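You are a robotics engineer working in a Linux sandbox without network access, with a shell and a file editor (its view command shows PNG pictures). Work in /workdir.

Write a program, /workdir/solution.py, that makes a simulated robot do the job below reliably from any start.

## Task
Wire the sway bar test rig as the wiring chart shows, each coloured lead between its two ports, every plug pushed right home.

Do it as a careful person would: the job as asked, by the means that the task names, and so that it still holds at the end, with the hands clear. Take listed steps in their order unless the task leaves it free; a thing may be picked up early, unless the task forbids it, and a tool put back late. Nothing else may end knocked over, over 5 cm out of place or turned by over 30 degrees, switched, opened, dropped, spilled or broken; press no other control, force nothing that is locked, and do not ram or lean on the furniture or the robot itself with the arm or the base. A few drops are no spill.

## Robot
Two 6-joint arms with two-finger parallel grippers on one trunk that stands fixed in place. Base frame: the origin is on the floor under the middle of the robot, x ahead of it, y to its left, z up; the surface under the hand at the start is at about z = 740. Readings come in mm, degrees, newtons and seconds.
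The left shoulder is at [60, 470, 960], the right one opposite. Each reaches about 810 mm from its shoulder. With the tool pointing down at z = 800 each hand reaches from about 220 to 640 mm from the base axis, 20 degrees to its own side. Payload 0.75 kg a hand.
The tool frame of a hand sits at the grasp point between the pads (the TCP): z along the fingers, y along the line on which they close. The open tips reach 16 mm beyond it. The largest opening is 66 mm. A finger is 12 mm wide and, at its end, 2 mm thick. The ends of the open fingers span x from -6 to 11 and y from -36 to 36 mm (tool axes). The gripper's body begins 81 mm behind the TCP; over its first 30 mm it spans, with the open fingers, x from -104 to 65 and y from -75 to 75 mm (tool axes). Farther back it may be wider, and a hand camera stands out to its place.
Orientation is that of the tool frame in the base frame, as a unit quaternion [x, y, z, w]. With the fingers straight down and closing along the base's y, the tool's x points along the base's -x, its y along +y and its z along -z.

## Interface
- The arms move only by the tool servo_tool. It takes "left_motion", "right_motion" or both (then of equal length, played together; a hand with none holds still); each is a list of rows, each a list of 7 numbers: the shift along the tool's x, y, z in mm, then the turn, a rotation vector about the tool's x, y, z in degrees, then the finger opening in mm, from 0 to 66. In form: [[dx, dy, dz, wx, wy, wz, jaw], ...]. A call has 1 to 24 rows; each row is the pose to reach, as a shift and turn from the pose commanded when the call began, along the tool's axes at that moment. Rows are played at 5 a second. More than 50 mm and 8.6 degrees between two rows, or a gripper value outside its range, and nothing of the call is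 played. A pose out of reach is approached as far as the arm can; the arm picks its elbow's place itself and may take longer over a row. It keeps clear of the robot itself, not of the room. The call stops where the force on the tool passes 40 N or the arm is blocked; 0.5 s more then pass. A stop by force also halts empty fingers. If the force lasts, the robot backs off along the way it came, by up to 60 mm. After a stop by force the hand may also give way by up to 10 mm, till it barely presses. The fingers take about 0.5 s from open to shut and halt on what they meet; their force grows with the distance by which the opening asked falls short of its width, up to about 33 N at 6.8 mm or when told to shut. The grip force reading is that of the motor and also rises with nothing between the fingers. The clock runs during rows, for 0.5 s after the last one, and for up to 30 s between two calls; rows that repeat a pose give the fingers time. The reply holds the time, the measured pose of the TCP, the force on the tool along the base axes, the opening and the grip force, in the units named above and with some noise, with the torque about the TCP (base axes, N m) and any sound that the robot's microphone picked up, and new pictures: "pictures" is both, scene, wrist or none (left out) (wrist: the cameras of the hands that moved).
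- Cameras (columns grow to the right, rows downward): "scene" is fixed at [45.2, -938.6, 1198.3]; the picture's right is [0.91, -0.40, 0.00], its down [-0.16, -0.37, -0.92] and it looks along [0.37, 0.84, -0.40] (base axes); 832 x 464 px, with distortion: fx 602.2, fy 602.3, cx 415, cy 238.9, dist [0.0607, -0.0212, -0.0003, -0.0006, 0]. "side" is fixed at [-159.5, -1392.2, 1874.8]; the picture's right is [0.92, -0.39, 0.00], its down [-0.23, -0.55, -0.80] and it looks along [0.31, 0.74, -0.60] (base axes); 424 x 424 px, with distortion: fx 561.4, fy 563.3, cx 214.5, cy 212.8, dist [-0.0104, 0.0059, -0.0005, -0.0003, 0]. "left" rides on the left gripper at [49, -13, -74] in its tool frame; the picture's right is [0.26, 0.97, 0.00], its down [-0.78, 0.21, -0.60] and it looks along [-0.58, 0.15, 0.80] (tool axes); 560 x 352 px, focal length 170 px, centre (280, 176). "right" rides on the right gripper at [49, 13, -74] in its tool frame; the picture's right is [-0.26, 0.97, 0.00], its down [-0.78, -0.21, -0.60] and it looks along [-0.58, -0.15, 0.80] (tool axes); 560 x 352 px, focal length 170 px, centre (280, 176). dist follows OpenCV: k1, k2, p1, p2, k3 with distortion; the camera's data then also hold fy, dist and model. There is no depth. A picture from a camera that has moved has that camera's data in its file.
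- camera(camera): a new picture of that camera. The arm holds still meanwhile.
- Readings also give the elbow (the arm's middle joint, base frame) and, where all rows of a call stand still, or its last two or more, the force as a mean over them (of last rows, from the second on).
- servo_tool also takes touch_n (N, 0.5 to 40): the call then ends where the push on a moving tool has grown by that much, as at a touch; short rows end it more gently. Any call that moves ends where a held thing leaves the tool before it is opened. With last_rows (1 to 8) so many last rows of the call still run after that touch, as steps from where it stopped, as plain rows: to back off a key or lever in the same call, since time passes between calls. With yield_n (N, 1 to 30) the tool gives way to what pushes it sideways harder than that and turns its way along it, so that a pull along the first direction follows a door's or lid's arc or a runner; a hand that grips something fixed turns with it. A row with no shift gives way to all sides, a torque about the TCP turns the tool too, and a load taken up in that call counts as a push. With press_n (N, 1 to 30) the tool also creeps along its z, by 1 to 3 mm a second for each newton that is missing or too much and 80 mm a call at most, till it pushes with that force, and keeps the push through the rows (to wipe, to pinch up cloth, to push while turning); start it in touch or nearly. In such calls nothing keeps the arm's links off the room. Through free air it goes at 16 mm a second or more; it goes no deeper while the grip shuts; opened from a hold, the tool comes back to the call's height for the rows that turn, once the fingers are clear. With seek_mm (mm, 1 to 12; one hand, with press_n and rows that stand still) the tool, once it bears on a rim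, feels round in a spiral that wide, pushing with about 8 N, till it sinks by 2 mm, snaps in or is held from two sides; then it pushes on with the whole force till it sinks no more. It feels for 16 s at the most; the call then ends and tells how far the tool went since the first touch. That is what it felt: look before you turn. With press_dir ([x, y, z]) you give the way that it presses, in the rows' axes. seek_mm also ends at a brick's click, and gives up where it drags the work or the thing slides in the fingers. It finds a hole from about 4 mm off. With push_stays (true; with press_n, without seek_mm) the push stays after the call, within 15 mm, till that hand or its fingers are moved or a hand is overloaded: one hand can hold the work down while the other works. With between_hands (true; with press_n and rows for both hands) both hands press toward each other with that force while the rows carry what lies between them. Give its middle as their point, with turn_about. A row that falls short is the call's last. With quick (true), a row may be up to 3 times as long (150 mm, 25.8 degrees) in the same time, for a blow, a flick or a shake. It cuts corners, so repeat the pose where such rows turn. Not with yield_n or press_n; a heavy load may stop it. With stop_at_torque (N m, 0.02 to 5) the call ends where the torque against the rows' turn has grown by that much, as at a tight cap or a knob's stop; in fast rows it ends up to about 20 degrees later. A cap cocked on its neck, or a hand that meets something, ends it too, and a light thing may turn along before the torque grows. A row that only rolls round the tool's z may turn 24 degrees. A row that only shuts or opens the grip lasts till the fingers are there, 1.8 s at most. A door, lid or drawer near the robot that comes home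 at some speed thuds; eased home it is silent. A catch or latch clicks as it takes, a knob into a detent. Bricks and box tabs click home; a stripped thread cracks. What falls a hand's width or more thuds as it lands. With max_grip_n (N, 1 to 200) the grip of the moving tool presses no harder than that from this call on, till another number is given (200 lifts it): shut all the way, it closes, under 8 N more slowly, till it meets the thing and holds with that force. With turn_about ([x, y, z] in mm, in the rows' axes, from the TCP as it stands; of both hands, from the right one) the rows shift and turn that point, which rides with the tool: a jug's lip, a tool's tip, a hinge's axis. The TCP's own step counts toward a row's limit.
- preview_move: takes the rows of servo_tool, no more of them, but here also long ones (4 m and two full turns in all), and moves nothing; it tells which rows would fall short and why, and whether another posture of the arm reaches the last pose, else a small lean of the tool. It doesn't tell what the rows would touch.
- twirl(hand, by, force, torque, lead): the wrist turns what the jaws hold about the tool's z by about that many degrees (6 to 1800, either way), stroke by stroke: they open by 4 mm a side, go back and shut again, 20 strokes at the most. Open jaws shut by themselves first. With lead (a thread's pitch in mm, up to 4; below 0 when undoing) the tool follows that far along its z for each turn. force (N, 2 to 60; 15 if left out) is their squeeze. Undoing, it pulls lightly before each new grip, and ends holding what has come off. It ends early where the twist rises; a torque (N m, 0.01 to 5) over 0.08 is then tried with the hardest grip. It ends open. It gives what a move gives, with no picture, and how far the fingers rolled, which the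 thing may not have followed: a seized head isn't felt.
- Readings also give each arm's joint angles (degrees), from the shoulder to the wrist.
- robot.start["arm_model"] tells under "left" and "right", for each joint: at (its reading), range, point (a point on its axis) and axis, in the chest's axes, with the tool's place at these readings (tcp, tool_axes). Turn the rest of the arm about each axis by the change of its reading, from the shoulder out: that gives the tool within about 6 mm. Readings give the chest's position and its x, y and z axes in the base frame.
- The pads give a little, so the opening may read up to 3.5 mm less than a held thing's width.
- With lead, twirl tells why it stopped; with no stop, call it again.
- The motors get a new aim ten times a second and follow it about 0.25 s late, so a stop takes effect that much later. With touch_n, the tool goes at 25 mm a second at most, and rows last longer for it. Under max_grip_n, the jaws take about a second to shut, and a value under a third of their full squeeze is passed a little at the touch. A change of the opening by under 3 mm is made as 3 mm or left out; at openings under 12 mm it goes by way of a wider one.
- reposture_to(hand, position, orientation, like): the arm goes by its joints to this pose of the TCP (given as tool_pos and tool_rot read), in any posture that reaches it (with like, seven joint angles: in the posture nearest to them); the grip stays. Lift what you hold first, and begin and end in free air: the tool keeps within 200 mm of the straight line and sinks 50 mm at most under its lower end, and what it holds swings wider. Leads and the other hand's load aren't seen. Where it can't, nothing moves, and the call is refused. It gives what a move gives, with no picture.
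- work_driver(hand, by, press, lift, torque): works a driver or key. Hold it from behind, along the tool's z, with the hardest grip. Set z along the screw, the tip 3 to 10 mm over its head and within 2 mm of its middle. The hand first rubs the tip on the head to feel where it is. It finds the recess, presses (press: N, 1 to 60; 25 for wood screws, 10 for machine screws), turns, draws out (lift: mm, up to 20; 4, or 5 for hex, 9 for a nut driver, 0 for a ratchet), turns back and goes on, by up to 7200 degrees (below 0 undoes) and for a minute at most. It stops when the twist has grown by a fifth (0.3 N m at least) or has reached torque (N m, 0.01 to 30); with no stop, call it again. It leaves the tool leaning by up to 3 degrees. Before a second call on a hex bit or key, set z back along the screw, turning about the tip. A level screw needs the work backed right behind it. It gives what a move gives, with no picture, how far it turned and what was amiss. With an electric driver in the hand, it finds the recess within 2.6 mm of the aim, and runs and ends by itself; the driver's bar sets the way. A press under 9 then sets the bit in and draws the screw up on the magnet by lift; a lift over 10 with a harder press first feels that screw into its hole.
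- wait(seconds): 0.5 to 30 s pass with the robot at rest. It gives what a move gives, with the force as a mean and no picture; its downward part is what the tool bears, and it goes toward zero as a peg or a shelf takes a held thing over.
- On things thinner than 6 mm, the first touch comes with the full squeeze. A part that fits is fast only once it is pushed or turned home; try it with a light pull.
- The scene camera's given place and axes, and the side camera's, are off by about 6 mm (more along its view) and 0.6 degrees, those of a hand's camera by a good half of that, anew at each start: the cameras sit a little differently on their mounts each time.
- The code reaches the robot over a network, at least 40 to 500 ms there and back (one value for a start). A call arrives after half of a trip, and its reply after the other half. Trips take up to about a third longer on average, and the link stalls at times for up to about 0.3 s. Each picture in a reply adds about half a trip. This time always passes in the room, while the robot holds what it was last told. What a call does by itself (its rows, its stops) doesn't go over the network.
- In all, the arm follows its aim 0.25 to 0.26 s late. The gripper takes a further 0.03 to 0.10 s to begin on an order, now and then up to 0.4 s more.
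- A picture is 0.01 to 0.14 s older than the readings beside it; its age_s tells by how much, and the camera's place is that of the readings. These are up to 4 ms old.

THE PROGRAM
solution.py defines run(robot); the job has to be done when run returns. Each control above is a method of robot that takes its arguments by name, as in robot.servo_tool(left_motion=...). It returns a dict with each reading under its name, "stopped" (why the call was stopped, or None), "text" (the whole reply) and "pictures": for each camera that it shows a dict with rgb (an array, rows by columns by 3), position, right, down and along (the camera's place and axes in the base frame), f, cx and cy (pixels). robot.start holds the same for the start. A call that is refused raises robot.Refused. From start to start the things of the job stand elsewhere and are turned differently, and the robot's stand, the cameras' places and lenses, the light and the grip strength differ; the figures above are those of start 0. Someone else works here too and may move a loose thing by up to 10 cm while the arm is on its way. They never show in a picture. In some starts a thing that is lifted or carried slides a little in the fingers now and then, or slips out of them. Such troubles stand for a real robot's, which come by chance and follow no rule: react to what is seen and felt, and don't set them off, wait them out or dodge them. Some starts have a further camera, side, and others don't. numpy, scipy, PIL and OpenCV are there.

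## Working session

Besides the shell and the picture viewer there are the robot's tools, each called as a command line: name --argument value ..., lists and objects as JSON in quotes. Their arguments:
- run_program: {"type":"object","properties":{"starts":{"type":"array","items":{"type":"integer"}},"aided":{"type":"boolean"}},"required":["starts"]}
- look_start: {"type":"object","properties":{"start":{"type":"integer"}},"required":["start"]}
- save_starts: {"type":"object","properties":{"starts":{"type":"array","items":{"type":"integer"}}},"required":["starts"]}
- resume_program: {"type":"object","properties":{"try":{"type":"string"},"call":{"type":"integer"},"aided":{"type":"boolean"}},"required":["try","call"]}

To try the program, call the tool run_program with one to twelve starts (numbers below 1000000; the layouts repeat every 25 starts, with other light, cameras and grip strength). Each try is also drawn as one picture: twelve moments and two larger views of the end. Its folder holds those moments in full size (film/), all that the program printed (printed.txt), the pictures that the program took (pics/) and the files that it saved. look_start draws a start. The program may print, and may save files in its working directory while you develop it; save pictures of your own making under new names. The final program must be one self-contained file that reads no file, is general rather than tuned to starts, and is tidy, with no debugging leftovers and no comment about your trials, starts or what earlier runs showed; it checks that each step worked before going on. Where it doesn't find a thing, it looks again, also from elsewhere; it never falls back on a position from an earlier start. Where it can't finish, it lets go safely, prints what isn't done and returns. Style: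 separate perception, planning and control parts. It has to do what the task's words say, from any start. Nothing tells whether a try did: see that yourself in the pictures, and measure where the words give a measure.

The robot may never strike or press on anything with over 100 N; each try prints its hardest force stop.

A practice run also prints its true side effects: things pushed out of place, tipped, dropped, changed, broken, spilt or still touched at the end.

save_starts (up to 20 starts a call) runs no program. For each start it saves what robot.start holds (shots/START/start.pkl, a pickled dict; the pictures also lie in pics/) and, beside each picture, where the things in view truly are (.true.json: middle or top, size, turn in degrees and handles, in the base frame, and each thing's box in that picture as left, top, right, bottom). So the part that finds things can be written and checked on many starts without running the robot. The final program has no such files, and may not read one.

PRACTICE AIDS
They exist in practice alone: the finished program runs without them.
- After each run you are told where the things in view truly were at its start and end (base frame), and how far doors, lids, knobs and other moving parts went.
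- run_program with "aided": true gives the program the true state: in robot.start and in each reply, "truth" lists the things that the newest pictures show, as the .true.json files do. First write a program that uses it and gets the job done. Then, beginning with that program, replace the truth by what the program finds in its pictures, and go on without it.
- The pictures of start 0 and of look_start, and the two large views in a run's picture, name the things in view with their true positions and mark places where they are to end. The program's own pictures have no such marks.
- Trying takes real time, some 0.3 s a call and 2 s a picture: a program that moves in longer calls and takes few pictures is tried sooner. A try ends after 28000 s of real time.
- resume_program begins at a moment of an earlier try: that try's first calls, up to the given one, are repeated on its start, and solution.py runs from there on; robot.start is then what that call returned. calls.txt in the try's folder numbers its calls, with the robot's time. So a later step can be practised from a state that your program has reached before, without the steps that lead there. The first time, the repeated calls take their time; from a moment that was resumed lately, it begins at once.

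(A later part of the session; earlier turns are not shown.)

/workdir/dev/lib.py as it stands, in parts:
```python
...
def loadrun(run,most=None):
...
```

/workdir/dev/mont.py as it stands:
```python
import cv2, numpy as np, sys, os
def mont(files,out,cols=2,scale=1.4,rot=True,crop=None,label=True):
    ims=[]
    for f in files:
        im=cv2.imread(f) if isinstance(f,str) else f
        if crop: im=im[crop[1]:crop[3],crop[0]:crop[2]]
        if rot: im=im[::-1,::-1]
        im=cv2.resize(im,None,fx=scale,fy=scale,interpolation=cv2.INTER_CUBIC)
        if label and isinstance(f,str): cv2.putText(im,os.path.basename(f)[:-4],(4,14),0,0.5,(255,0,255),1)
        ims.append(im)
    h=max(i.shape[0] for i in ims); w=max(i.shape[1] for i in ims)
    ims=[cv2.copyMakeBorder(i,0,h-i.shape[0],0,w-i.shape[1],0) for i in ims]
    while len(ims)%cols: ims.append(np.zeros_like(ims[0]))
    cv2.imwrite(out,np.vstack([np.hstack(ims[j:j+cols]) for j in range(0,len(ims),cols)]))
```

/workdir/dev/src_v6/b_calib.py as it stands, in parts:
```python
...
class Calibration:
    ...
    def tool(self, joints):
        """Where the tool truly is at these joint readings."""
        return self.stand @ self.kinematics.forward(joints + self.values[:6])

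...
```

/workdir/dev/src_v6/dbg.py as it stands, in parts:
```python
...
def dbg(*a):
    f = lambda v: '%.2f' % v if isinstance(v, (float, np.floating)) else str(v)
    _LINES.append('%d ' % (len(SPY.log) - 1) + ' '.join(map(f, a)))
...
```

run_program --starts '[150,152,153,154,155,156,157,158,159,160,161,176]'

```text
start 150: the program ran to its end; ended at 1024 s after 523 calls; force stops 0; side effects: none; picture: runs/030_start150/film.png
truly, at the start (base frame, mm): red test lead middle [307.0, 10.0, 743.0]; red plug middle [414.0, 90.0, 747.0], turned -65.0 degrees; red plug middle [437.0, 38.0, 747.0], turned -65.0 degrees; yellow test lead middle [324.0, 208.0, 743.0]; yellow plug middle [450.0, 249.0, 747.0], turned -84.0 degrees; yellow plug middle [456.0, 193.0, 747.0], turned -84.0 degrees; black test lead middle [353.0, -103.0, 744.0]; black plug middle [489.0, -122.0, 747.0], turned -109.0 degrees; black plug middle [460.0, -171.0, 747.0], turned -108.0 degrees; white test lead middle [291.0, -89.0, 744.0]; white plug middle [405.0, -30.0, 747.0], turned -72.0 degrees; white plug middle [426.0, -79.0, 747.0], turned -83.0 degrees; blue test lead middle [406.0, -517.0, 743.0]; blue plug middle [511.0, -435.0, 747.0], turned -64.0 degrees; blue plug middle [535.0, -486.0, 747.0], turned -64.0 degrees; green test lead middle [364.0, -349.0, 743.0]
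truly, at the end (base frame, mm): red test lead middle [402.0, 139.0, 756.0]; red plug middle [528.0, 200.0, 776.0], turned -90.0 degrees; red plug middle [528.0, 75.0, 776.0], turned -90.0 degrees; yellow test lead middle [425.0, 8.0, 761.0]; yellow plug middle [528.0, 155.0, 776.0], turned -90.0 degrees; yellow plug middle [528.0, -140.0, 776.0], turned -91.0 degrees; black test lead middle [406.0, -102.0, 755.0]; black plug middle [528.0, -15.0, 776.0], turned -90.0 degrees; black plug middle [528.0, -185.0, 776.0], turned -90.0 degrees; white test lead middle [418.0, -99.0, 757.0]; white plug middle [528.0, 30.0, 776.0], turned -90.0 degrees; white plug middle [528.0, -230.0, 776.0], turned -90.0 degrees; blue test lead middle [402.0, -334.0, 757.0]; blue plug middle [528.0, -275.0, 776.0], turned -90.0 degrees; blue plug middle [528.0, -400.0, 776.0], turned -90.0 degrees; green test lead middle [427.0, -206.0, 760.0]
All six leads are wired as the chart shows, and all twelve plugs have snapped home.
calls 524 clock 1023.9 real 1914 setbacks 0

start 152: the program ran to its end; ended at 1186 s after 654 calls; force stops 0; side effects: none; picture: runs/030_start152/film.png
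truly, at the start (base frame, mm): red test lead middle [320.0, 57.0, 744.0]; red plug middle [443.0, 119.0, 747.0], turned -74.0 degrees; red plug middle [447.0, 66.0, 747.0], turned -73.0 degrees; yellow test lead middle [333.0, 138.0, 743.0]; yellow plug middle [434.0, 223.0, 747.0], turned -61.0 degrees; yellow plug middle [462.0, 175.0, 747.0], turned -61.0 degrees; black test lead middle [345.0, -65.0, 744.0]; black plug middle [464.0, -121.0, 747.0], turned -127.0 degrees; black plug middle [432.0, -166.0, 747.0], turned -128.0 degrees; white test lead middle [295.0, -9.0, 744.0]; white plug middle [417.0, 11.0, 747.0], turned -94.0 degrees; white plug middle [431.0, -22.0, 747.0], turned -88.0 degrees; blue test lead middle [347.0, -435.0, 743.0]; blue plug middle [477.0, -410.0, 747.0], turned -91.0 degrees; blue plug middle [476.0, -466.0, 747.0], turned -91.0 degrees; green test lead middle [384.0, -318.0, 743.0]
truly, at the end (base frame, mm): red test lead middle [402.0, 133.0, 756.0]; red plug middle [528.0, 200.0, 776.0], turned -90.0 degrees; red plug middle [528.0, 75.0, 776.0], turned -90.0 degrees; yellow test lead middle [425.0, 8.0, 761.0]; yellow plug middle [528.0, 155.0, 776.0], turned -90.0 degrees; yellow plug middle [528.0, -140.0, 776.0], turned -90.0 degrees; black test lead middle [406.0, -102.0, 755.0]; black plug middle [528.0, -15.0, 776.0], turned -90.0 degrees; black plug middle [528.0, -185.0, 776.0], turned -90.0 degrees; white test lead middle [418.0, -99.0, 757.0]; white plug middle [528.0, 30.0, 776.0], turned -90.0 degrees; white plug middle [528.0, -230.0, 776.0], turned -90.0 degrees; blue test lead middle [402.0, -335.0, 757.0]; blue plug middle [528.0, -275.0, 776.0], turned -90.0 degrees; blue plug middle [528.0, -400.0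, 776.0], turned -90.0 degrees; green test lead middle [426.0, -206.0, 760.0]
All six leads are wired as the chart shows, and all twelve plugs have snapped home.
calls 655 clock 1185.9 real 2229 setbacks 0

start 153: the program ran to its end; ended at 1190 s after 596 calls; force stops 1, the hardest at 40 N; side effects: none; picture: runs/030_start153/film.png
truly, at the start (base frame, mm): red test lead middle [360.0, 5.0, 743.0]; red plug middle [465.0, 86.0, 747.0], turned -65.0 degrees; red plug middle [489.0, 35.0, 747.0], turned -65.0 degrees; yellow test lead middle [368.0, 304.0, 743.0]; yellow plug middle [501.0, 293.0, 747.0], turned -107.0 degrees; yellow plug middle [485.0, 239.0, 747.0], turned -107.0 degrees; black test lead middle [359.0, -123.0, 744.0]; black plug middle [487.0, -160.0, 747.0], turned -118.0 degrees; black plug middle [459.0, -209.0, 747.0], turned -118.0 degrees; white test lead middle [331.0, -90.0, 743.0]; white plug middle [452.0, -38.0, 747.0], turned -78.0 degrees; white plug middle [464.0, -90.0, 747.0], turned -80.0 degrees; blue test lead middle [371.0, -357.0, 744.0]; blue plug middle [494.0, -408.0, 747.0], turned -121.0 degrees; blue plug middle [462.0, -454.0, 747.0], turned -127.0 degrees; green test lead middle [365.0, -371.0, 745.0]
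truly, at the end (base frame, mm): red test lead middle [402.0, 139.0, 756.0]; red plug middle [528.0, 200.0, 776.0], turned -90.0 degrees; red plug middle [528.0, 75.0, 776.0], turned -90.0 degrees; yellow test lead middle [424.0, 7.0, 761.0]; yellow plug middle [528.0, 155.0, 776.0], turned -90.0 degrees; yellow plug middle [527.0, -140.0, 776.0], turned -90.0 degrees; black test lead middle [406.0, -97.0, 755.0]; black plug middle [528.0, -15.0, 776.0], turned -90.0 degrees; black plug middle [528.0, -185.0, 776.0], turned -90.0 degrees; white test lead middle [419.0, -99.0, 755.0]; white plug middle [528.0, 30.0, 776.0], turned -89.0 degrees; white plug middle [528.0, -230.0, 776.0], turned -90.0 degrees; blue test lead middle [414.0, -300.0, 756.0]; blue plug middle [528.0, -275.0, 776.0], turned -90.0 degrees; blue plug middle [528.0, -400.0, 776.0], turned -90.0 degrees; green test lead middle [432.0, -204.0, 759.0]
All six leads are wired as the chart shows, and all twelve plugs have snapped home.
calls 597 clock 1190.3 real 2273 setbacks 0

start 154: the program ran to its end; ended at 933 s after 547 calls; force stops 0; side effects: none; picture: runs/030_start154/film.png
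truly, at the start (base frame, mm): red test lead middle [287.0, 100.0, 743.0]; red plug middle [424.0, 114.0, 747.0], turned -94.0 degrees; red plug middle [409.0, 71.0, 747.0], turned -89.0 degrees; yellow test lead middle [282.0, 197.0, 743.0]; yellow plug middle [408.0, 238.0, 747.0], turned -84.0 degrees; yellow plug middle [414.0, 182.0, 747.0], turned -84.0 degrees; black test lead middle [347.0, -104.0, 743.0]; black plug middle [477.0, -132.0, 747.0], turned -114.0 degrees; black plug middle [454.0, -183.0, 747.0], turned -114.0 degrees; white test lead middle [296.0, 22.0, 743.0]; white plug middle [426.0, -4.0, 747.0], turned -112.0 degrees; white plug middle [405.0, -52.0, 747.0], turned -116.0 degrees; blue test lead middle [318.0, -409.0, 743.0]; blue plug middle [449.0, -388.0, 747.0], turned -93.0 degrees; blue plug middle [446.0, -444.0, 747.0], turned -93.0 degrees; green test lead middle [305.0, -286.0, 743.0]
truly, at the end (base frame, mm): red test lead middle [402.0, 135.0, 756.0]; red plug middle [528.0, 200.0, 776.0], turned -90.0 degrees; red plug middle [528.0, 75.0, 776.0], turned -90.0 degrees; yellow test lead middle [425.0, 8.0, 761.0]; yellow plug middle [528.0, 155.0, 776.0], turned -90.0 degrees; yellow plug middle [528.0, -140.0, 776.0], turned -91.0 degrees; black test lead middle [406.0, -102.0, 754.0]; black plug middle [528.0, -15.0, 776.0], turned -90.0 degrees; black plug middle [528.0, -185.0, 776.0], turned -90.0 degrees; white test lead middle [418.0, -100.0, 758.0]; white plug middle [528.0, 30.0, 776.0], turned -90.0 degrees; white plug middle [528.0, -230.0, 776.0], turned -90.0 degrees; blue test lead middle [402.0, -335.0, 757.0]; blue plug middle [528.0, -275.0, 776.0], turned -90.0 degrees; blue plug middle [528.0,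 -400.0, 776.0], turned -90.0 degrees; green test lead middle [426.0, -207.0, 760.0]
All six leads are wired as the chart shows, and all twelve plugs have snapped home.
calls 548 clock 932.7 real 1858 setbacks 1

start 155: the program ran to its end; ended at 3084 s after 1463 calls; force stops 1, the hardest at 40 N; side effects: none; picture: runs/030_start155/film.png
truly, at the start (base frame, mm): red test lead middle [291.0, 151.0, 744.0]; red plug middle [426.0, 123.0, 747.0], turned -112.0 degrees; red plug middle [394.0, 75.0, 747.0], turned -112.0 degrees; yellow test lead middle [268.0, 132.0, 744.0]; yellow plug middle [371.0, 224.0, 747.0], turned -57.0 degrees; yellow plug middle [391.0, 168.0, 747.0], turned -60.0 degrees; black test lead middle [335.0, -92.0, 743.0]; black plug middle [457.0, -144.0, 747.0], turned -121.0 degrees; black plug middle [425.0, -190.0, 747.0], turned -127.0 degrees; white test lead middle [282.0, -17.0, 744.0]; white plug middle [416.0, 2.0, 747.0], turned -97.0 degrees; white plug middle [406.0, -61.0, 747.0], turned -93.0 degrees; blue test lead middle [269.0, -368.0, 743.0]; blue plug middle [402.0, -385.0, 747.0], turned -112.0 degrees; blue plug middle [381.0, -436.0, 747.0], turned -112.0 degrees; green test lead middle [295.0, -275.0, 743.0]
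truly, at the end (base frame, mm): red test lead middle [423.0, 98.0, 758.0]; red plug middle [528.0, 200.0, 776.0], turned -90.0 degrees; red plug middle [528.0, 75.0, 776.0], turned -90.0 degrees; yellow test lead middle [457.0, 16.0, 760.0]; yellow plug middle [528.0, -140.0, 776.0], turned -91.0 degrees; yellow plug middle [528.0, 155.0, 776.0], turned -89.0 degrees; black test lead middle [463.0, -95.0, 762.0]; black plug middle [528.0, -185.0, 776.0], turned 52.0 degrees; black plug middle [528.0, -15.0, 776.0], turned -90.0 degrees; white test lead middle [481.0, -82.0, 763.0]; white plug middle [528.0, 30.0, 776.0], turned -90.0 degrees; white plug middle [528.0, -230.0, 776.0], turned -90.0 degrees; blue test lead middle [443.0, -275.0, 768.0]; blue plug middle [528.0, -275.0, 776.0], turned -90.0 degrees; blue plug middle [528.0, -400.0, 776.0], turned -91.0 degrees; green test lead middle [480.0, -239.0, 773.0]
All six leads are wired as the chart shows, and all twelve plugs have snapped home.
calls 1464 clock 3083.5 real 4969 setbacks 19

start 156: the program ran to its end; ended at 1353 s after 644 calls; force stops 1, the hardest at 40 N; side effects: none; picture: runs/030_start156/film.png
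truly, at the start (base frame, mm): red test lead middle [321.0, 58.0, 744.0]; red plug middle [451.0, 92.0, 747.0], turned -87.0 degrees; red plug middle [450.0, 36.0, 747.0], turned -90.0 degrees; yellow test lead middle [321.0, 234.0, 743.0]; yellow plug middle [451.0, 206.0, 747.0], turned -114.0 degrees; yellow plug middle [428.0, 155.0, 747.0], turned -114.0 degrees; black test lead middle [333.0, -218.0, 743.0]; black plug middle [449.0, -153.0, 747.0], turned -73.0 degrees; black plug middle [466.0, -207.0, 747.0], turned -73.0 degrees; white test lead middle [299.0, -9.0, 744.0]; white plug middle [424.0, -3.0, 747.0], turned -101.0 degrees; white plug middle [429.0, -54.0, 747.0], turned -98.0 degrees; blue test lead middle [328.0, -510.0, 743.0]; blue plug middle [420.0, -415.0, 747.0], turned -56.0 degrees; blue plug middle [451.0, -461.0, 747.0], turned -56.0 degrees; green test lead middle [367.0, -353.0, 743.0]
truly, at the end (base frame, mm): red test lead middle [418.0, 91.0, 760.0]; red plug middle [528.0, 200.0, 776.0], turned -89.0 degrees; red plug middle [528.0, 75.0, 776.0], turned -90.0 degrees; yellow test lead middle [425.0, 13.0, 762.0]; yellow plug middle [528.0, 155.0, 776.0], turned -90.0 degrees; yellow plug middle [528.0, -140.0, 776.0], turned -90.0 degrees; black test lead middle [406.0, -96.0, 755.0]; black plug middle [528.0, -15.0, 776.0], turned -90.0 degrees; black plug middle [528.0, -185.0, 776.0], turned -90.0 degrees; white test lead middle [418.0, -99.0, 757.0]; white plug middle [528.0, 30.0, 776.0], turned -90.0 degrees; white plug middle [528.0, -230.0, 776.0], turned -90.0 degrees; blue test lead middle [402.0, -334.0, 757.0]; blue plug middle [528.0, -275.0, 776.0], turned -90.0 degrees; blue plug middle [528.0, -400.0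, 776.0], turned -90.0 degrees; green test lead middle [427.0, -207.0, 759.0]
All six leads are wired as the chart shows, and all twelve plugs have snapped home.
calls 645 clock 1352.5 real 2305 setbacks 0

start 157: the program ran to its end; ended at 1040 s after 577 calls; force stops 0; side effects: none; picture: runs/030_start157/film.png
truly, at the start (base frame, mm): red test lead middle [364.0, 108.0, 743.0]; red plug middle [495.0, 131.0, 747.0], turned -92.0 degrees; red plug middle [493.0, 75.0, 747.0], turned -92.0 degrees; yellow test lead middle [369.0, 245.0, 743.0]; yellow plug middle [496.0, 284.0, 747.0], turned -85.0 degrees; yellow plug middle [501.0, 229.0, 747.0], turned -85.0 degrees; black test lead middle [319.0, -170.0, 758.0]; black plug middle [449.0, -164.0, 747.0], turned -175.0 degrees; black plug middle [438.0, -221.0, 747.0], turned -63.0 degrees; white test lead middle [329.0, -106.0, 743.0]; white plug middle [443.0, -41.0, 747.0], turned -74.0 degrees; white plug middle [462.0, -94.0, 747.0], turned -76.0 degrees; blue test lead middle [351.0, -456.0, 743.0]; blue plug middle [467.0, -393.0, 747.0], turned -74.0 degrees; blue plug middle [483.0, -447.0, 747.0], turned -74.0 degrees; green test lead middle [373.0, -343.0, 743.0]
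truly, at the end (base frame, mm): red test lead middle [402.0, 135.0, 756.0]; red plug middle [528.0, 200.0, 776.0], turned -90.0 degrees; red plug middle [528.0, 75.0, 776.0], turned -90.0 degrees; yellow test lead middle [425.0, 8.0, 761.0]; yellow plug middle [528.0, 155.0, 776.0], turned -90.0 degrees; yellow plug middle [528.0, -140.0, 776.0], turned -90.0 degrees; black test lead middle [406.0, -96.0, 755.0]; black plug middle [528.0, -15.0, 776.0], turned -90.0 degrees; black plug middle [528.0, -185.0, 776.0], turned -90.0 degrees; white test lead middle [418.0, -100.0, 757.0]; white plug middle [528.0, 30.0, 776.0], turned -90.0 degrees; white plug middle [528.0, -230.0, 776.0], turned -90.0 degrees; blue test lead middle [402.0, -334.0, 757.0]; blue plug middle [528.0, -275.0, 776.0], turned -90.0 degrees; blue plug middle [528.0, -400.0, 776.0], turned -90.0 degrees; green test lead middle [427.0, -207.0, 759.0]
All six leads are wired as the chart shows, and all twelve plugs have snapped home.
calls 578 clock 1039.9 real 1971 setbacks 0

start 158: the program ran to its end; ended at 1318 s after 602 calls; force stops 0; side effects: none; picture: runs/030_start158/film.png
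truly, at the start (base frame, mm): red test lead middle [378.0, 170.0, 744.0]; red plug middle [506.0, 127.0, 747.0], turned -121.0 degrees; red plug middle [469.0, 75.0, 747.0], turned -120.0 degrees; yellow test lead middle [359.0, 188.0, 744.0]; yellow plug middle [470.0, 256.0, 747.0], turned -76.0 degrees; yellow plug middle [494.0, 203.0, 747.0], turned -70.0 degrees; black test lead middle [339.0, -185.0, 743.0]; black plug middle [448.0, -109.0, 747.0], turned -67.0 degrees; black plug middle [470.0, -161.0, 747.0], turned -67.0 degrees; white test lead middle [339.0, -52.0, 743.0]; white plug middle [452.0, 17.0, 747.0], turned -71.0 degrees; white plug middle [470.0, -36.0, 747.0], turned -71.0 degrees; blue test lead middle [270.0, -432.0, 744.0]; blue plug middle [382.0, -364.0, 747.0], turned -75.0 degrees; blue plug middle [408.0, -434.0, 747.0], turned -80.0 degrees; green test lead middle [344.0, -382.0, 743.0]
truly, at the end (base frame, mm): red test lead middle [402.0, 126.0, 757.0]; red plug middle [528.0, 200.0, 776.0], turned -90.0 degrees; red plug middle [528.0, 75.0, 776.0], turned -90.0 degrees; yellow test lead middle [455.0, 1.0, 769.0]; yellow plug middle [528.0, 155.0, 776.0], turned -89.0 degrees; yellow plug middle [528.0, -140.0, 776.0], turned -78.0 degrees; black test lead middle [406.0, -101.0, 753.0]; black plug middle [528.0, -15.0, 776.0], turned -90.0 degrees; black plug middle [528.0, -185.0, 776.0], turned -90.0 degrees; white test lead middle [418.0, -99.0, 757.0]; white plug middle [528.0, 30.0, 776.0], turned -90.0 degrees; white plug middle [528.0, -230.0, 776.0], turned -90.0 degrees; blue test lead middle [402.0, -340.0, 757.0]; blue plug middle [528.0, -275.0, 776.0], turned -90.0 degrees; blue plug middle [528.0, -400.0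, 776.0], turned -90.0 degrees; green test lead middle [427.0, -209.0, 759.0]
All six leads are wired as the chart shows, and all twelve plugs have snapped home.
calls 603 clock 1317.5 real 2226 setbacks 0

start 159: the program ran to its end; ended at 1102 s after 593 calls; force stops 1, the hardest at 40 N; side effects: none; picture: runs/030_start159/film.png
truly, at the start (base frame, mm): red test lead middle [376.0, 113.0, 743.0]; red plug middle [505.0, 83.0, 747.0], turned -115.0 degrees; red plug middle [481.0, 32.0, 747.0], turned -117.0 degrees; yellow test lead middle [320.0, 209.0, 743.0]; yellow plug middle [461.0, 188.0, 747.0], turned -107.0 degrees; yellow plug middle [428.0, 168.0, 747.0], turned -92.0 degrees; black test lead middle [371.0, -179.0, 743.0]; black plug middle [501.0, -153.0, 747.0], turned -91.0 degrees; black plug middle [500.0, -209.0, 747.0], turned -91.0 degrees; white test lead middle [372.0, -18.0, 743.0]; white plug middle [505.0, -26.0, 747.0], turned -105.0 degrees; white plug middle [490.0, -80.0, 747.0], turned -105.0 degrees; blue test lead middle [336.0, -452.0, 744.0]; blue plug middle [463.0, -411.0, 747.0], turned -83.0 degrees; blue plug middle [467.0, -467.0, 747.0], turned -87.0 degrees; green test lead middle [329.0, -372.0, 743.0]
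truly, at the end (base frame, mm): red test lead middle [402.0, 140.0, 756.0]; red plug middle [528.0, 200.0, 776.0], turned -90.0 degrees; red plug middle [528.0, 75.0, 776.0], turned -90.0 degrees; yellow test lead middle [425.0, 8.0, 761.0]; yellow plug middle [528.0, 155.0, 776.0], turned -90.0 degrees; yellow plug middle [528.0, -140.0, 776.0], turned -90.0 degrees; black test lead middle [406.0, -96.0, 755.0]; black plug middle [528.0, -15.0, 776.0], turned -90.0 degrees; black plug middle [528.0, -185.0, 776.0], turned -90.0 degrees; white test lead middle [418.0, -100.0, 757.0]; white plug middle [528.0, 30.0, 776.0], turned -90.0 degrees; white plug middle [528.0, -230.0, 776.0], turned -90.0 degrees; blue test lead middle [402.0, -335.0, 757.0]; blue plug middle [528.0, -275.0, 776.0], turned -90.0 degrees; blue plug middle [528.0, -400.0, 776.0], turned -90.0 degrees; green test lead middle [426.0, -207.0, 759.0]
All six leads are wired as the chart shows, and all twelve plugs have snapped home.
calls 594 clock 1101.5 real 2076 setbacks 1

start 160: the program ran to its end; ended at 983 s after 546 calls; force stops 0; side effects: none; picture: runs/030_start160/film.png
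truly, at the start (base frame, mm): red test lead middle [322.0, 40.0, 743.0]; red plug middle [432.0, 114.0, 747.0], turned -68.0 degrees; red plug middle [453.0, 62.0, 747.0], turned -68.0 degrees; yellow test lead middle [314.0, 291.0, 743.0]; yellow plug middle [443.0, 260.0, 747.0], turned -116.0 degrees; yellow plug middle [419.0, 210.0, 747.0], turned -116.0 degrees; black test lead middle [290.0, -113.0, 743.0]; black plug middle [420.0, -136.0, 747.0], turned -115.0 degrees; black plug middle [398.0, -190.0, 747.0], turned -111.0 degrees; white test lead middle [383.0, -139.0, 744.0]; white plug middle [497.0, -71.0, 747.0], turned -72.0 degrees; white plug middle [513.0, -124.0, 747.0], turned -71.0 degrees; blue test lead middle [375.0, -529.0, 743.0]; blue plug middle [466.0, -431.0, 747.0], turned -55.0 degrees; blue plug middle [498.0, -477.0, 747.0], turned -55.0 degrees; green test lead middle [359.0, -293.0, 743.0]
truly, at the end (base frame, mm): red test lead middle [404.0, 117.0, 756.0]; red plug middle [528.0, 200.0, 776.0], turned -90.0 degrees; red plug middle [528.0, 75.0, 776.0], turned -90.0 degrees; yellow test lead middle [425.0, 7.0, 761.0]; yellow plug middle [528.0, 155.0, 776.0], turned -90.0 degrees; yellow plug middle [528.0, -140.0, 776.0], turned -90.0 degrees; black test lead middle [406.0, -97.0, 755.0]; black plug middle [528.0, -15.0, 776.0], turned -90.0 degrees; black plug middle [528.0, -185.0, 776.0], turned -90.0 degrees; white test lead middle [419.0, -100.0, 756.0]; white plug middle [528.0, 30.0, 776.0], turned -90.0 degrees; white plug middle [528.0, -230.0, 776.0], turned -90.0 degrees; blue test lead middle [402.0, -335.0, 757.0]; blue plug middle [528.0, -275.0, 776.0], turned -90.0 degrees; blue plug middle [528.0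, -400.0, 776.0], turned -90.0 degrees; green test lead middle [426.0, -206.0, 760.0]
All six leads are wired as the chart shows, and all twelve plugs have snapped home.
calls 547 clock 982.7 real 2017 setbacks 1

start 161: the program ran to its end; ended at 1031 s after 585 calls; force stops 0; side effects: none; picture: runs/030_start161/film.png
truly, at the start (base frame, mm): red test lead middle [378.0, 42.0, 744.0]; red plug middle [502.0, 81.0, 747.0], turned -87.0 degrees; red plug middle [505.0, 25.0, 747.0], turned -87.0 degrees; yellow test lead middle [298.0, 105.0, 743.0]; yellow plug middle [428.0, 132.0, 747.0], turned -90.0 degrees; yellow plug middle [428.0, 76.0, 747.0], turned -90.0 degrees; black test lead middle [324.0, -92.0, 743.0]; black plug middle [446.0, -144.0, 747.0], turned -125.0 degrees; black plug middle [414.0, -189.0, 747.0], turned -125.0 degrees; white test lead middle [284.0, 20.0, 743.0]; white plug middle [417.0, 19.0, 747.0], turned -102.0 degrees; white plug middle [405.0, -36.0, 747.0], turned -102.0 degrees; blue test lead middle [403.0, -483.0, 743.0]; blue plug middle [508.0, -402.0, 747.0], turned -65.0 degrees; blue plug middle [532.0, -453.0, 747.0], turned -65.0 degrees; green test lead middle [310.0, -310.0, 743.0]
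truly, at the end (base frame, mm): red test lead middle [404.0, 131.0, 755.0]; red plug middle [528.0, 200.0, 776.0], turned -90.0 degrees; red plug middle [528.0, 75.0, 776.0], turned -90.0 degrees; yellow test lead middle [427.0, 9.0, 760.0]; yellow plug middle [528.0, 155.0, 776.0], turned -90.0 degrees; yellow plug middle [528.0, -140.0, 776.0], turned -90.0 degrees; black test lead middle [406.0, -98.0, 754.0]; black plug middle [528.0, -15.0, 776.0], turned -90.0 degrees; black plug middle [528.0, -185.0, 776.0], turned -90.0 degrees; white test lead middle [452.0, -107.0, 770.0]; white plug middle [528.0, 30.0, 776.0], turned -90.0 degrees; white plug middle [528.0, -230.0, 776.0], turned -90.0 degrees; blue test lead middle [402.0, -335.0, 757.0]; blue plug middle [528.0, -275.0, 776.0], turned -90.0 degrees; blue plug middle [528.0, -400.0, 776.0], turned -90.0 degrees; green test lead middle [427.0, -207.0, 758.0]
All six leads are wired as the chart shows, and all twelve plugs have snapped home.
calls 586 clock 1031.1 real 2141 setbacks 0

start 176: the program ran to its end; ended at 1209 s after 691 calls; force stops 0; side effects: none; picture: runs/030_start176/film.png
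truly, at the start (base frame, mm): red test lead middle [291.0, 69.0, 743.0]; red plug middle [420.0, 103.0, 747.0], turned -87.0 degrees; red plug middle [422.0, 47.0, 747.0], turned -87.0 degrees; yellow test lead middle [395.0, 266.0, 743.0]; yellow plug middle [525.0, 293.0, 747.0], turned -90.0 degrees; yellow plug middle [525.0, 237.0, 747.0], turned -90.0 degrees; black test lead middle [354.0, -187.0, 743.0]; black plug middle [485.0, -165.0, 747.0], turned -93.0 degrees; black plug middle [483.0, -221.0, 747.0], turned -93.0 degrees; white test lead middle [292.0, -100.0, 743.0]; white plug middle [404.0, -29.0, 747.0], turned -70.0 degrees; white plug middle [423.0, -81.0, 747.0], turned -70.0 degrees; blue test lead middle [308.0, -380.0, 743.0]; blue plug middle [440.0, -385.0, 747.0], turned -104.0 degrees; blue plug middle [426.0, -439.0, 747.0], turned -104.0 degrees; green test lead middle [377.0, -309.0, 743.0]
truly, at the end (base frame, mm): red test lead middle [402.0, 139.0, 756.0]; red plug middle [528.0, 200.0, 776.0], turned -90.0 degrees; red plug middle [528.0, 75.0, 776.0], turned -90.0 degrees; yellow test lead middle [425.0, 8.0, 761.0]; yellow plug middle [528.0, 155.0, 776.0], turned -90.0 degrees; yellow plug middle [528.0, -140.0, 776.0], turned -91.0 degrees; black test lead middle [406.0, -97.0, 755.0]; black plug middle [528.0, -15.0, 776.0], turned -90.0 degrees; black plug middle [528.0, -185.0, 776.0], turned -90.0 degrees; white test lead middle [419.0, -99.0, 756.0]; white plug middle [528.0, 30.0, 776.0], turned -89.0 degrees; white plug middle [528.0, -230.0, 776.0], turned -90.0 degrees; blue test lead middle [402.0, -334.0, 757.0]; blue plug middle [528.0, -275.0, 776.0], turned -90.0 degrees; blue plug middle [528.0, -400.0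, 776.0], turned -90.0 degrees; green test lead middle [426.0, -205.0, 760.0]
All six leads are wired as the chart shows, and all twelve plugs have snapped home.
calls 692 clock 1208.5 real 2289 setbacks 0
```

```bash
cd /workdir/dev; ./b3.sh 030_start155 | cut -c1-250
```

```text
== 030_start155
68 survey [(yellow, [375, 218], 33, 0.93), (red, [397, 69], -23, 0.92), (yellow, [394, 162], 29, 0.91), (white
70 l yellow [394.3 162.1] LAYOUT left 0.08 h30 mv-0.8 t0.94 al-4. c0.00 g12.9 spot [311.4 202.1 748.9] 0.00
90 l red [397.4 68.3] 2 0.59 h-23 mv-1.1 t0.95 al-4. c0.00 g12.9 T p8:-1,5,-10 T p12:15,-1,-2S s2:14
124 l red [431.5 115.4] 0 0.04 h-36 mv-0.9 t0.95 al-4. c0.00 g12.9 T p12:15,-0,-1S s0:15
179 survey [(green, [427, -301], 5, 0.99), (blue, [402, -391], -22, 0.99), (blue, [380, -443], -23, 0.98), (gr
181 r green [ 422.3 -245.1] LAYOUT right 0.02 h4 mv-1.9 t0.95 al-4. c0.00 g12.9 spot [ 351.4 -275.1 748.9] 0.00
201 r white [408.2 -67.6] 8 1.09 h-3 mv-1.2 t0.95 al-4. c0.00 g12.9 T p14:17,-1,-0S s8:10
239 r black [ 490. -231.2] LAYOUT right 1.38 h-28 mv-3.4 t0.90 al-10. c0.18 g12.9 spot [ 351.4 -341.2 748.9] -45.00
261 r white [ 405. -128.] 3 0.69 h73 mv0. t0.93 al-4. c0.00 g12.9 T p12:18,-1,-1S s3:15
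297 r green [ 406.2 -153.1] DRAW 4.72 cord [ 350.7 -158.3 756.5] [-77.8 -14. -0. ] cord aside 0.00 0.97 g1.8 s8:12 s3:14
318 r black [ 480.1 -171.7] LAYOUT right 0.19 h-50 mv-2.1 t0.91 al-4. c0.00 g12.9 spot [ 351.4 -171.7 748.9] 0.00
339 r green [ 325.9 -155. ] 5 1.54 h7 mv-1.1 t0.80 al5. c1.54 g12.9 T p12:17,-1,0S s5:15 s8:12 s3:11
394 survey [(yellow, [395, 249], 68, 0.88), (blue, [402, -390], -23, 0.88), (blue, [380, -442], -24, 0.85), (y
397 r green [ 414.8 -209.7] DRAW 4.11 cord [ 339.2 -130.7 756.5] [-17.9 131.8 -0. ] cord aside 1.00 0.94 g2.8 s8:12 s5:14 s3:11
439 survey [(green, [344, -123], -80, 0.92), (yellow, [395, 250], 67, 0.86), (blue, [380, -442], -24, 0.83), (
442 r black [ 438.9 -114.4] DRAW 5.01 no clear cord
446 r black [ 439.3 -115.9] LAYOUT right 1.46 SETBACK the black plug does not show from close by
457 r black [ 415.2 -118.1] LAYOUT right 4.36 SETBACK the black plug does not show from close by
468 r black [ 439.4 -114.4] LAYOUT right 7.08 h-123 mv0. t0.73 al-10. c3.04 LOOSE g13.6 spot [ 341.4 -214.4 748.9] 0.00 s8:12 s5:13 s3:14
496 r green [ 341.1 -137.8] 10 0.08 h-81 mv-2.3 t0.95 al-4. c0.04 g12.9 T TROUBLE the plug is held back by its cord [ -2.2 -10.7 3.8] SETBACK the plug is held back by its cord SNAG [ 501.4 -371.8 790.3] 20 s5:15
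529 r green [ 355. -144.1] 10 1.15 SETBACK the green plug does not show from close by
536 r green [ 355. -144.] DRAW 4.92 cord [ 278.1 -135.8 756.5] [ 78.2 -107.6 -0. ] cord aside -2.00 0.95 g2.4 s8:12 s5:16? s3:13
561 r green [ 390.3 -192.2] DRAW 4.36 no clear cord
565 r green [ 390.5 -192.3] 10 0.56 h-11 mv-1.2 t0.70 al2. c2.19 g12.9 T p12:15,-1,0S s10:10? s8:12 s5:19? s3:14
608 r black [ 510.1 -210.5] DRAW 4.26 cord [ 467.5 -201.9 756.5] [-61.8 25.8 -0. ] cord aside -13.00 0.96 g0.0 SETBACK the black cord was not gripped alone s10:12? s8:10 s5:19? s3:14
630 r black [ 495.8 -234.7] DRAW 4.42 cord [ 437.9 -192.9 756.5] [-45.3 85.8 -0. ] cord aside -17.00 0.96 g0.0 SETBACK the black cord was not gripped alone s10:12 s8:16 s5:19? s3:14
652 r black [ 491. -236.2] DRAW 4.30 cord [ 426.3 -178. 756.5] [-30.1 111. -0. ] cord aside -20.00 0.50 g0.0 SETBACK the black cord was not gripped alone s10:7? s8:11 s5:19? s3:14
674 r black [ 482.6 -228.3] 7 0.73 h-10 mv0.9 t0.72 al-4. c0.86 SETBACK the fingers came down on something
686 r black [ 485.1 -232. ] LAYOUT right 7.84 h-14 mv-2. t0.74 al-7. c2.35 SETBACK the fingers came down on something s10:7 s8:12 s5:19? s3:13
708 r black [ 485.8 -232.6] 7 4.19 h-15 mv-2. t0.76 al-7. c2.62 SETBACK the fingers came down on something s10:12 s8:12 s5:19? s3:13
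728 l yellow [369.8 244.7] LAYOUT right 4.81 h89 mv0.1 t0.94 al2. c0.53 SETBACK the fingers came down on something
741 l yellow [372.7 244.8] LAYOUT right 6.13 h88 mv-0. t0.95 al2. c1.28 SETBACK the fingers came down on something
755 l yellow [407.3 244.3] LAYOUT right 4.25 h59 mv-0.7 t0.94 al-4. c0.00 g12.9 spot [351.4 -80. 748.9] -45.00
779 r yellow [369.6 -52.1] 6 1.50 h-54 mv0.7 t0.90 al-4. c0.00 g13.3 T p20:24,-1,-7S s6:15
815 l yellow [393.1 143.1] 1 0.08 h84 mv0. t0.92 al-4. c0.00 g12.9 T p8:0,-1,-8 T p14:17,-1,-3S s1:15
861 r blue [ 379.6 -442.7] 11 0.56 h-23 mv-0.6 t0.97 al-4. c0.00 g12.9 T p14:17,-1,-0S s11:15
900 r blue [ 456.4 -342.9] DRAW 4.02 cord [ 369.4 -364.7 755.4] [-104.1 -48.8 -0. ] cord aside -1.00 0.94 g2.4 s11:15 s10:12 s5:18?
924 r blue [ 365.1 -327.5] 9 0.04 h52 mv-0.1 t0.97 al-4. c0.00 g12.9 T p12:17,-1,-0S s9:15
952 r black [ 483.8 -233.6] 4 7.46 h-16 mv-1.6 t0.75 al-4. c4.01 g13.6 T p8:13,-14,-0 TROUBLE the plug has turned in the fingers [ 13. -13.9 -0.3] p-6:-5,13,2 SETBACK the plug has turned in the fingers spot [ 401.4 -104. 752.9] 45.00 s11:15 s10:6 s9:
1006 r black [420.7 -83.4] DRAW 4.51 no clear cord
1010 r black [420.3 -84.4] 7 0.85 SETBACK the black plug does not show from close by
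1017 r black [420.2 -84.6] 7 2.45 h47 mv0. t0.71 al-4. c1.37 g12.6 T p22:22,3,-4 TROUBLE the plug did not go in [21.7 4.4 -3.7] p-6:7,10,-10 SETBACK the plug did not go in spot [ 371.4 -271.7 748.9] 0.00 STOP SNAG [ 386.6 -242.6 824.9] 23 s11:15 s10:
1085 r black [ 407.9 -192.1] 7 0.57 SETBACK the black plug does not show from close by
1092 r black [ 404.8 -191. ] 7 2.21 h-62 mv0. t0.74 al-10. c1.19 g9.8 SETBACK the plug is not held so that it can go in spot [ 341.4 -198.6 748.9] 0.00 s10:6 s8:13 s6:15 s5:18? s3:17? s1:15
1148 survey [(black, [526, -266], 15, 0.51)]
1169 survey [(black, [399, -223], 96, 0.56), (black, [526, -266], 15, 0.42)]
1172 r black [ 402.6 -215.1] 4 2.31 SETBACK the black plug does not show from close by
1181 r black [ 403.1 -215.8] 4 3.86 h109 mv0. t0.69 al-4. c1.56 g13.6 T p18:23,-1,-8S STOP40 N SETBACK the arm was stopped on its way s10:7 s8:17 s6:18 s5:17? s4:13? s3:16 s1:15
1241 r black [ 488. -322.1] 7 1.41 h-87 mv0.1 t0.65 al-7. c0.45 g12.9 T p12:12,-0,-1 s7:13
1273 PRESS 7 Seat(F, F, T, 12.9) g12.9 p14:18,-1,-1S s7:16
1288 PRESS 1 Seat(T, F, T, 14.7) g12.9 p14:18,-1,-2 s1:14
1305 PRESS 3 Seat(T, F, T, 16.3) g12.9 p14:22,-1,-6 s3:17?
1321 PRESS 4 Seat(T, F, T, None) g17.5 p14:16,-1,-4 s4:17?
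1338 PRESS 5 Seat(T, F, T, None) g12.9 p14:14,-1,-0 s5:19?
1354 PRESS 6 Seat(T, F, T, 18.1) g12.9 p14:17,-0,-1 s6:15
1370 PRESS 8 Seat(T, F, T, 17.3) g12.9 p14:17,-0,-1 s8:17
1387 PRESS 9 Seat(T, F, T, 15.1) g12.9 p14:17,-1,-0 s9:15
1404 PRESS 10 Seat(T, F, T, 7.3) g12.9 p14:19,-1,-4 s10:15
1420 PRESS 11 Seat(T, F, T, 15.0) g12.9 p14:20,-1,-2 s11:15 s11:15 s10:16 s9:15 s8:16 s7:17 s6:15 s5:18? s4:17? s3:16 s2:14 s1:14 s0:15
```

View /workdir/runs/030_start155/film.png

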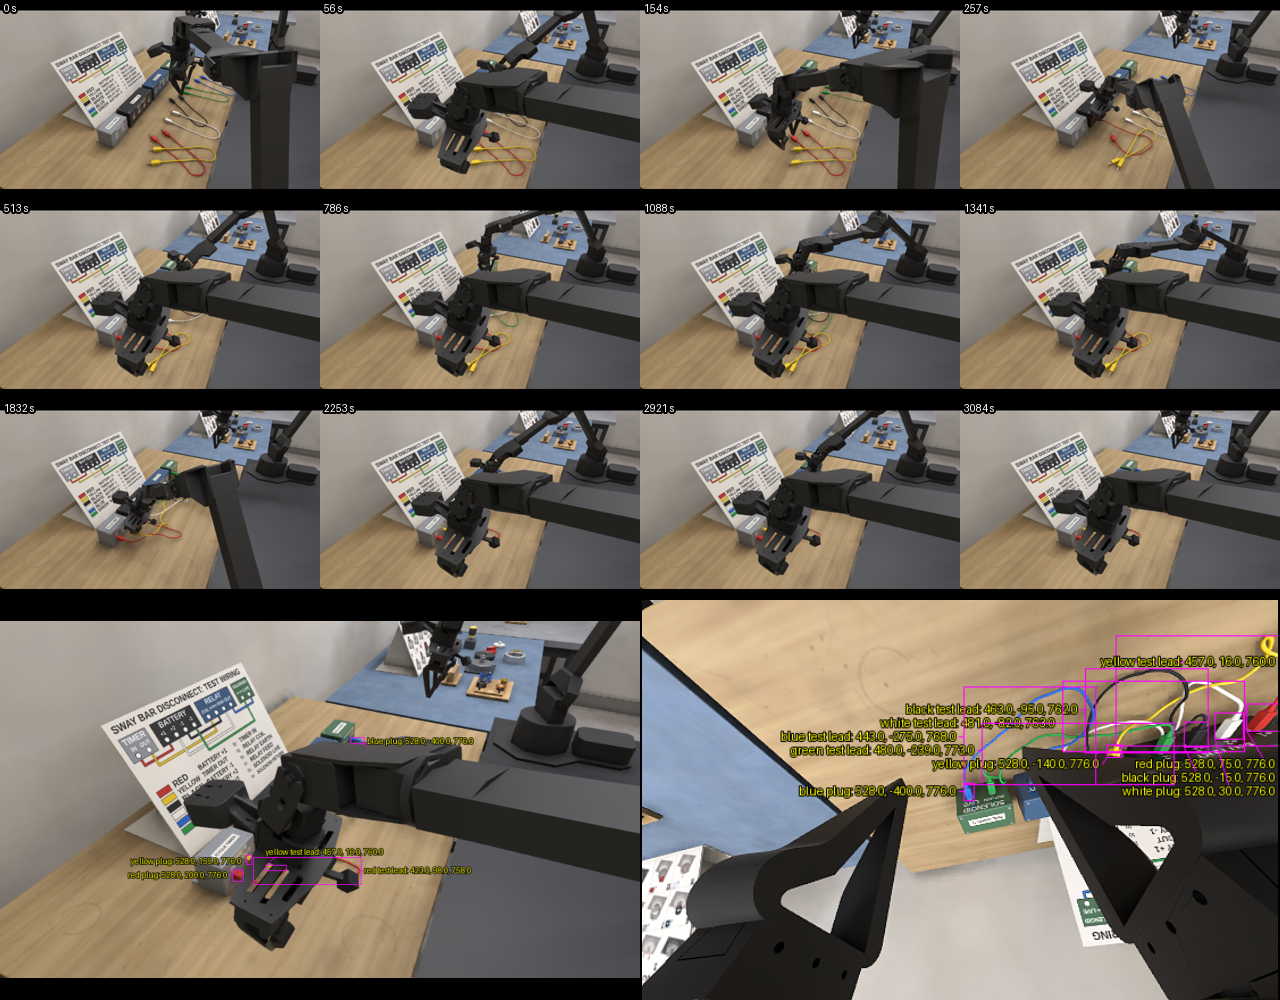

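```bash
cd /workdir/dev; cat pics.py; python3 - <<'P'
from lib import *
P,rig,cal,log=loadrun('030_start155',75)
print([(p.call,p.side[0],p.tool.p[:2].round().astype(int).tolist()) for p in P if p.call>45])
P
```

```text
from lib import *
# usage: pics.py out cols scale run:call,call ... (last picture at or before each call)
ims=[]
for a in sys.argv[3:]:
    run,calls=a.split(':'); P,rig,cal,log=loadrun(run)
    for c in map(int,calls.split(',')):
        p=[p for p in P if p.call<=c][-1]; im=bgr(p)[::-1,::-1][20:310,90:470]; im=cv2.resize(im,None,fx=float(sys.argv[2]),fy=float(sys.argv[2]),interpolation=cv2.INTER_CUBIC)
        cv2.putText(im,'%s #%d'%(run[4:],p.call),(4,16),0,.55,(255,0,255),2); ims.append(im)
mont(ims,'/workdir/pics/a.png',int(sys.argv[1]),1,rot=False)
[(47, 'r', [540, -140]), (49, 'r', [386, -433]), (51, 'r', [480, -438]), (53, 'r', [479, -256]), (55, 'r', [387, -257]), (57, 'r', [392, -86]), (59, 'r', [483, -89]), (62, 'l', [481, 60]), (64, 'l', [390, 62]), (66, 'l', [392, 234]), (68, 'l', [482, 232]), (70, 'l', [399, 159]), (72, 'l', [399, 161]), (74, 'l', [386, 158]), (88, 'l', [319, 200]), (90, 'l', [403, 69]), (92, 'l', [391, 71]), (122, 'l', [501, 70]), (124, 'l', [436, 116]), (126, 'l', [428, 122]), (158, 'l', [525, 194]), (160, 'l', [366, 279]), (162, 'l', [456, 280]), (164, 'l', [454, 105]), (166, 'l', [366, 108]), (169, 'r', [365, -43]), (171, 'r', [459, -44]), (173, 'r', [453, -215]), (175, 'r', [363, -211]), (177, 'r', [361, -391]), (179, 'r', [453, -393]), (181, 'r', [429, -247]), (183, 'r', [398, -246]), (185, 'r', [414, -248]), (199, 'r', [363, -277]), (201, 'r', [413, -65]), (203, 'r', [399, -67]), (237, 'r', [521, -237]), (239, 'r', [498, -229]), (241, 'r', [399, -227]), (243, 'r', [475, -221]), (259, 'r', [360, -340]), (261, 'r', [408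, -126]), (263, 'r', [399, -136]), (291, 'r', [500, 2]), (293, 'r', [488, -169]), (295, 'r', [435, -175]), (297, 'r', [409, -148]), (299, 'r', [336, -158]), (301, 'r', [350, -160]), (312, 'r', [337, -165]), (314, 'r', [523, -235]), (316, 'r', [501, 3]), (318, 'r', [489, -169]), (320, 'r', [397, -189])]
```

```bash
cd /workdir/dev; sed -i 's/P,rig,cal,log=loadrun(run)$/P,rig,cal,log=loadrun(run,int(os.environ.get("N",0)) or None)/' pics.py; N=80 python3 pics.py 3 1.3 030_start155:57,169,175,201,239,241,261,295,320
```

```text
(no output)
```

View /workdir/pics/a.png

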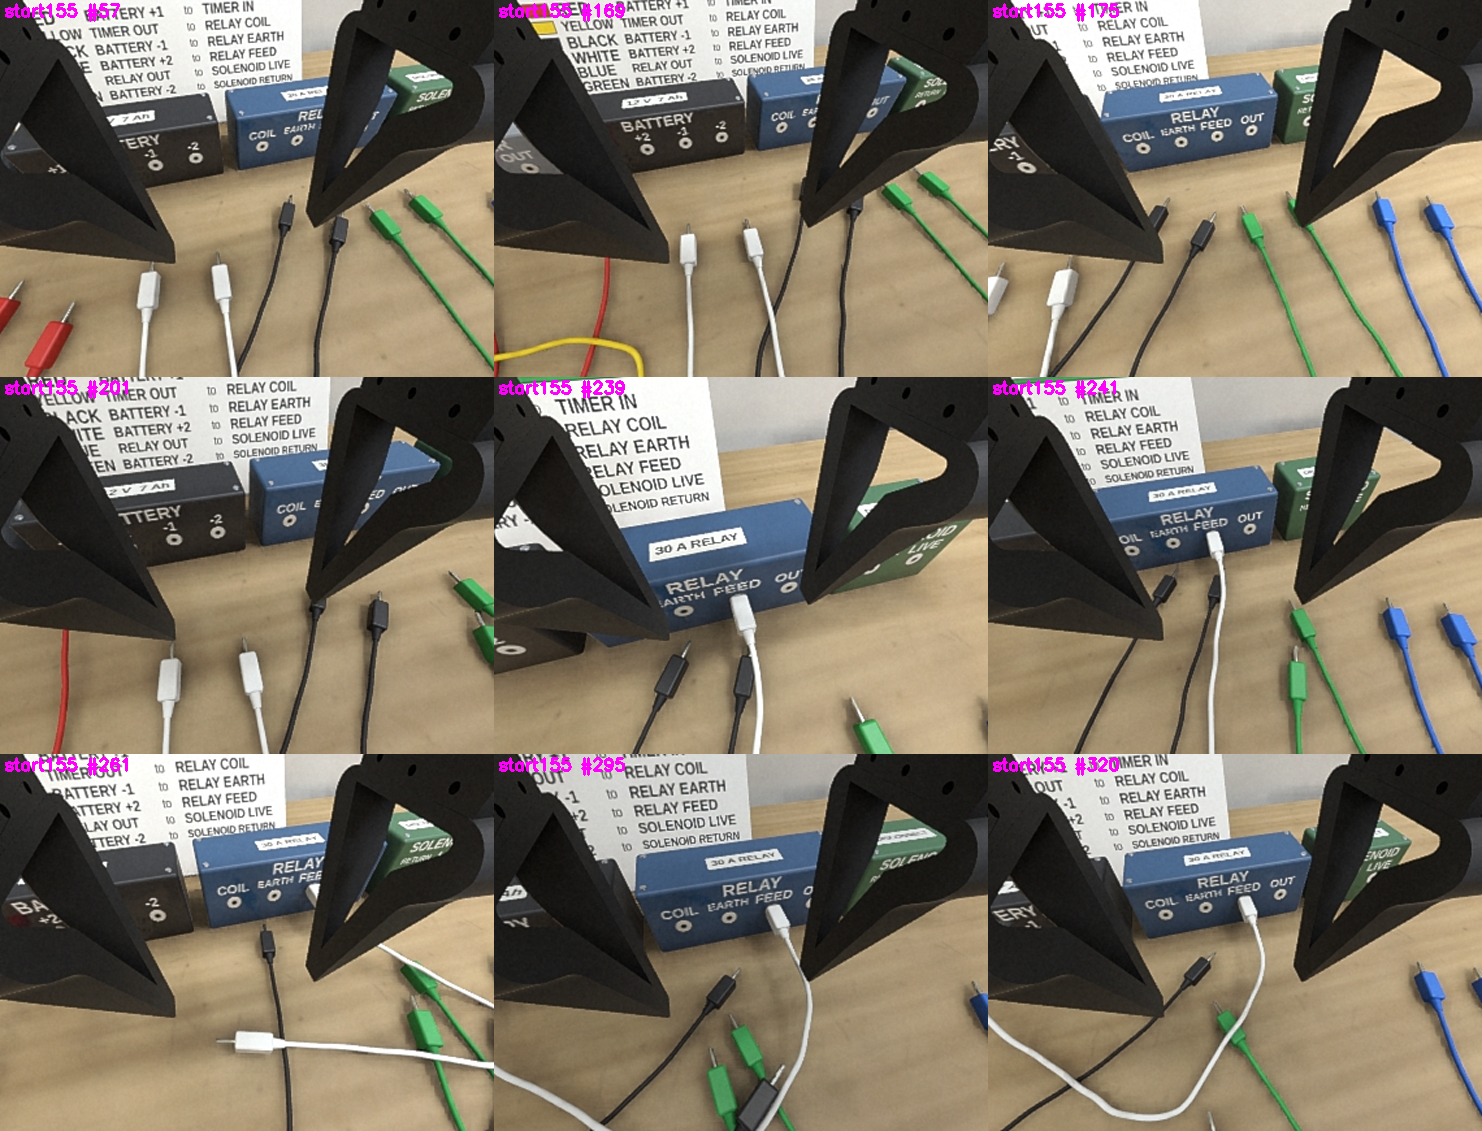

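```bash
cd /workdir/dev; python3 - <<'P'
import glob,re,collections
W='red yellow red white black green yellow black white blue green blue'.split()
kinds=collections.Counter()
for d in sorted(glob.glob('/workdir/runs/02[89]_*')+glob.glob('/workdir/runs/030_*')):
    L=[l.split() for l in open(d+'/dbg.txt')]; filled=set(); out=[]; n=collections.Counter(); last=None
    for w in L:
        if len(w)<2: continue
        if w[1]=='MOVE':
            s=' '.join(w); col=w[3]; xy=re.search(r'\[(.*?)\]',s)[1].split(); kind='L' if 'LAYOUT' in s else 'D' if 'DRAW' in s else 'I'
            half=[c for c in set(W) if sum(W[k]==c for k in filled)==1 and c!=col]
            n[kind]+=1
            if half and kind!='I': out.append('%s:%s %s(%.0f,%.0f) half %s'%(w[0],kind,col,float(xy[0]),float(xy[1]),[k for k in filled if W[k] in half]))
        if w[1]=='seated' and float(w[4])>8 and float(w[5])>.6: filled.add(int(w[2]))
        if w[1]=='SETBACK': n['S']+=1; kinds[re.sub('red|yellow|white|black|green|blue','x',' '.join(w[2:9]))]+=1
    print(d[-12:],'I%d L%d D%d S%d'%tuple(n[k] for k in 'ILDS'),' | '.join(out)[:200])
print(kinds.most_common())
P
```

```text
028_start100 I12 L2 D0 S0 
028_start102 I13 L3 D1 S2 
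028_start103 I12 L2 D0 S0 
028_start104 I12 L2 D0 S0 312:L yellow(394,277) half [8]
028_start105 I13 L3 D1 S1 
028_start106 I13 L4 D1 S1 
028_start107 I12 L3 D0 S0 
028_start108 I16 L3 D0 S4 
028_start109 I13 L4 D0 S1 
028_start110 I12 L2 D0 S0 
028_start111 I12 L3 D0 S0 495:L yellow(383,237) half [7]
028_start126 I12 L4 D0 S0 
029_start125 I12 L2 D0 S0 
029_start127 I13 L7 D3 S3 395:D green(397,-145) half [7]
029_start128 I13 L2 D3 S1 
029_start129 I14 L5 D2 S3 
029_start130 I16 L4 D1 S4 
029_start131 I12 L4 D1 S0 
029_start132 I16 L8 D1 S6 
029_start133 I12 L3 D0 S0 
029_start134 I12 L8 D0 S1 454:L yellow(399,13) half [10] | 468:L yellow(394,18) half [10] | 509:L yellow(391,20) half [10]
029_start135 I12 L2 D0 S0 
029_start136 I13 L3 D0 S1 
029_start151 I12 L4 D0 S0 
030_start150 I12 L2 D0 S0 
030_start152 I12 L7 D1 S0 229:L green(506,-267) half [8] | 249:L green(413,-233) half [8] | 269:L green(424,-253) half [8] | 289:L green(423,-253) half [8]
030_start153 I12 L2 D0 S0 
030_start154 I12 L3 D1 S1 
030_start155 I22 L11 D10 S19 239:L black(490,-231) half [8] | 442:D black(439,-114) half [5] | 446:L black(439,-116) half [5] | 457:L black(415,-118) half [5] | 468:L black(439,-114) half [5]
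030_start156 I12 L4 D1 S0 
030_start157 I12 L3 D0 S0 
030_start158 I12 L3 D1 S0 
030_start159 I12 L4 D0 S1 
030_start160 I13 L2 D0 S1 
030_start161 I12 L2 D1 S0 
030_start176 I12 L3 D1 S0 
[('the x plug does not show from', 15), ('the fingers came down on something', 9), ('the plug has turned in the fingers', 6), ('the arm met something', 3), ('the plug would not go home', 3), ('the x cord was not gripped alone', 3), ('the arm was stopped on its way', 2), ('there is no plug in the socket', 2), ('the x plug was not gripped well', 2), ('the plug is not held so that', 2), ('a move was refused (it found no', 1), ('the plug is held back by its', 1), ('the plug did not go in', 1)]
```

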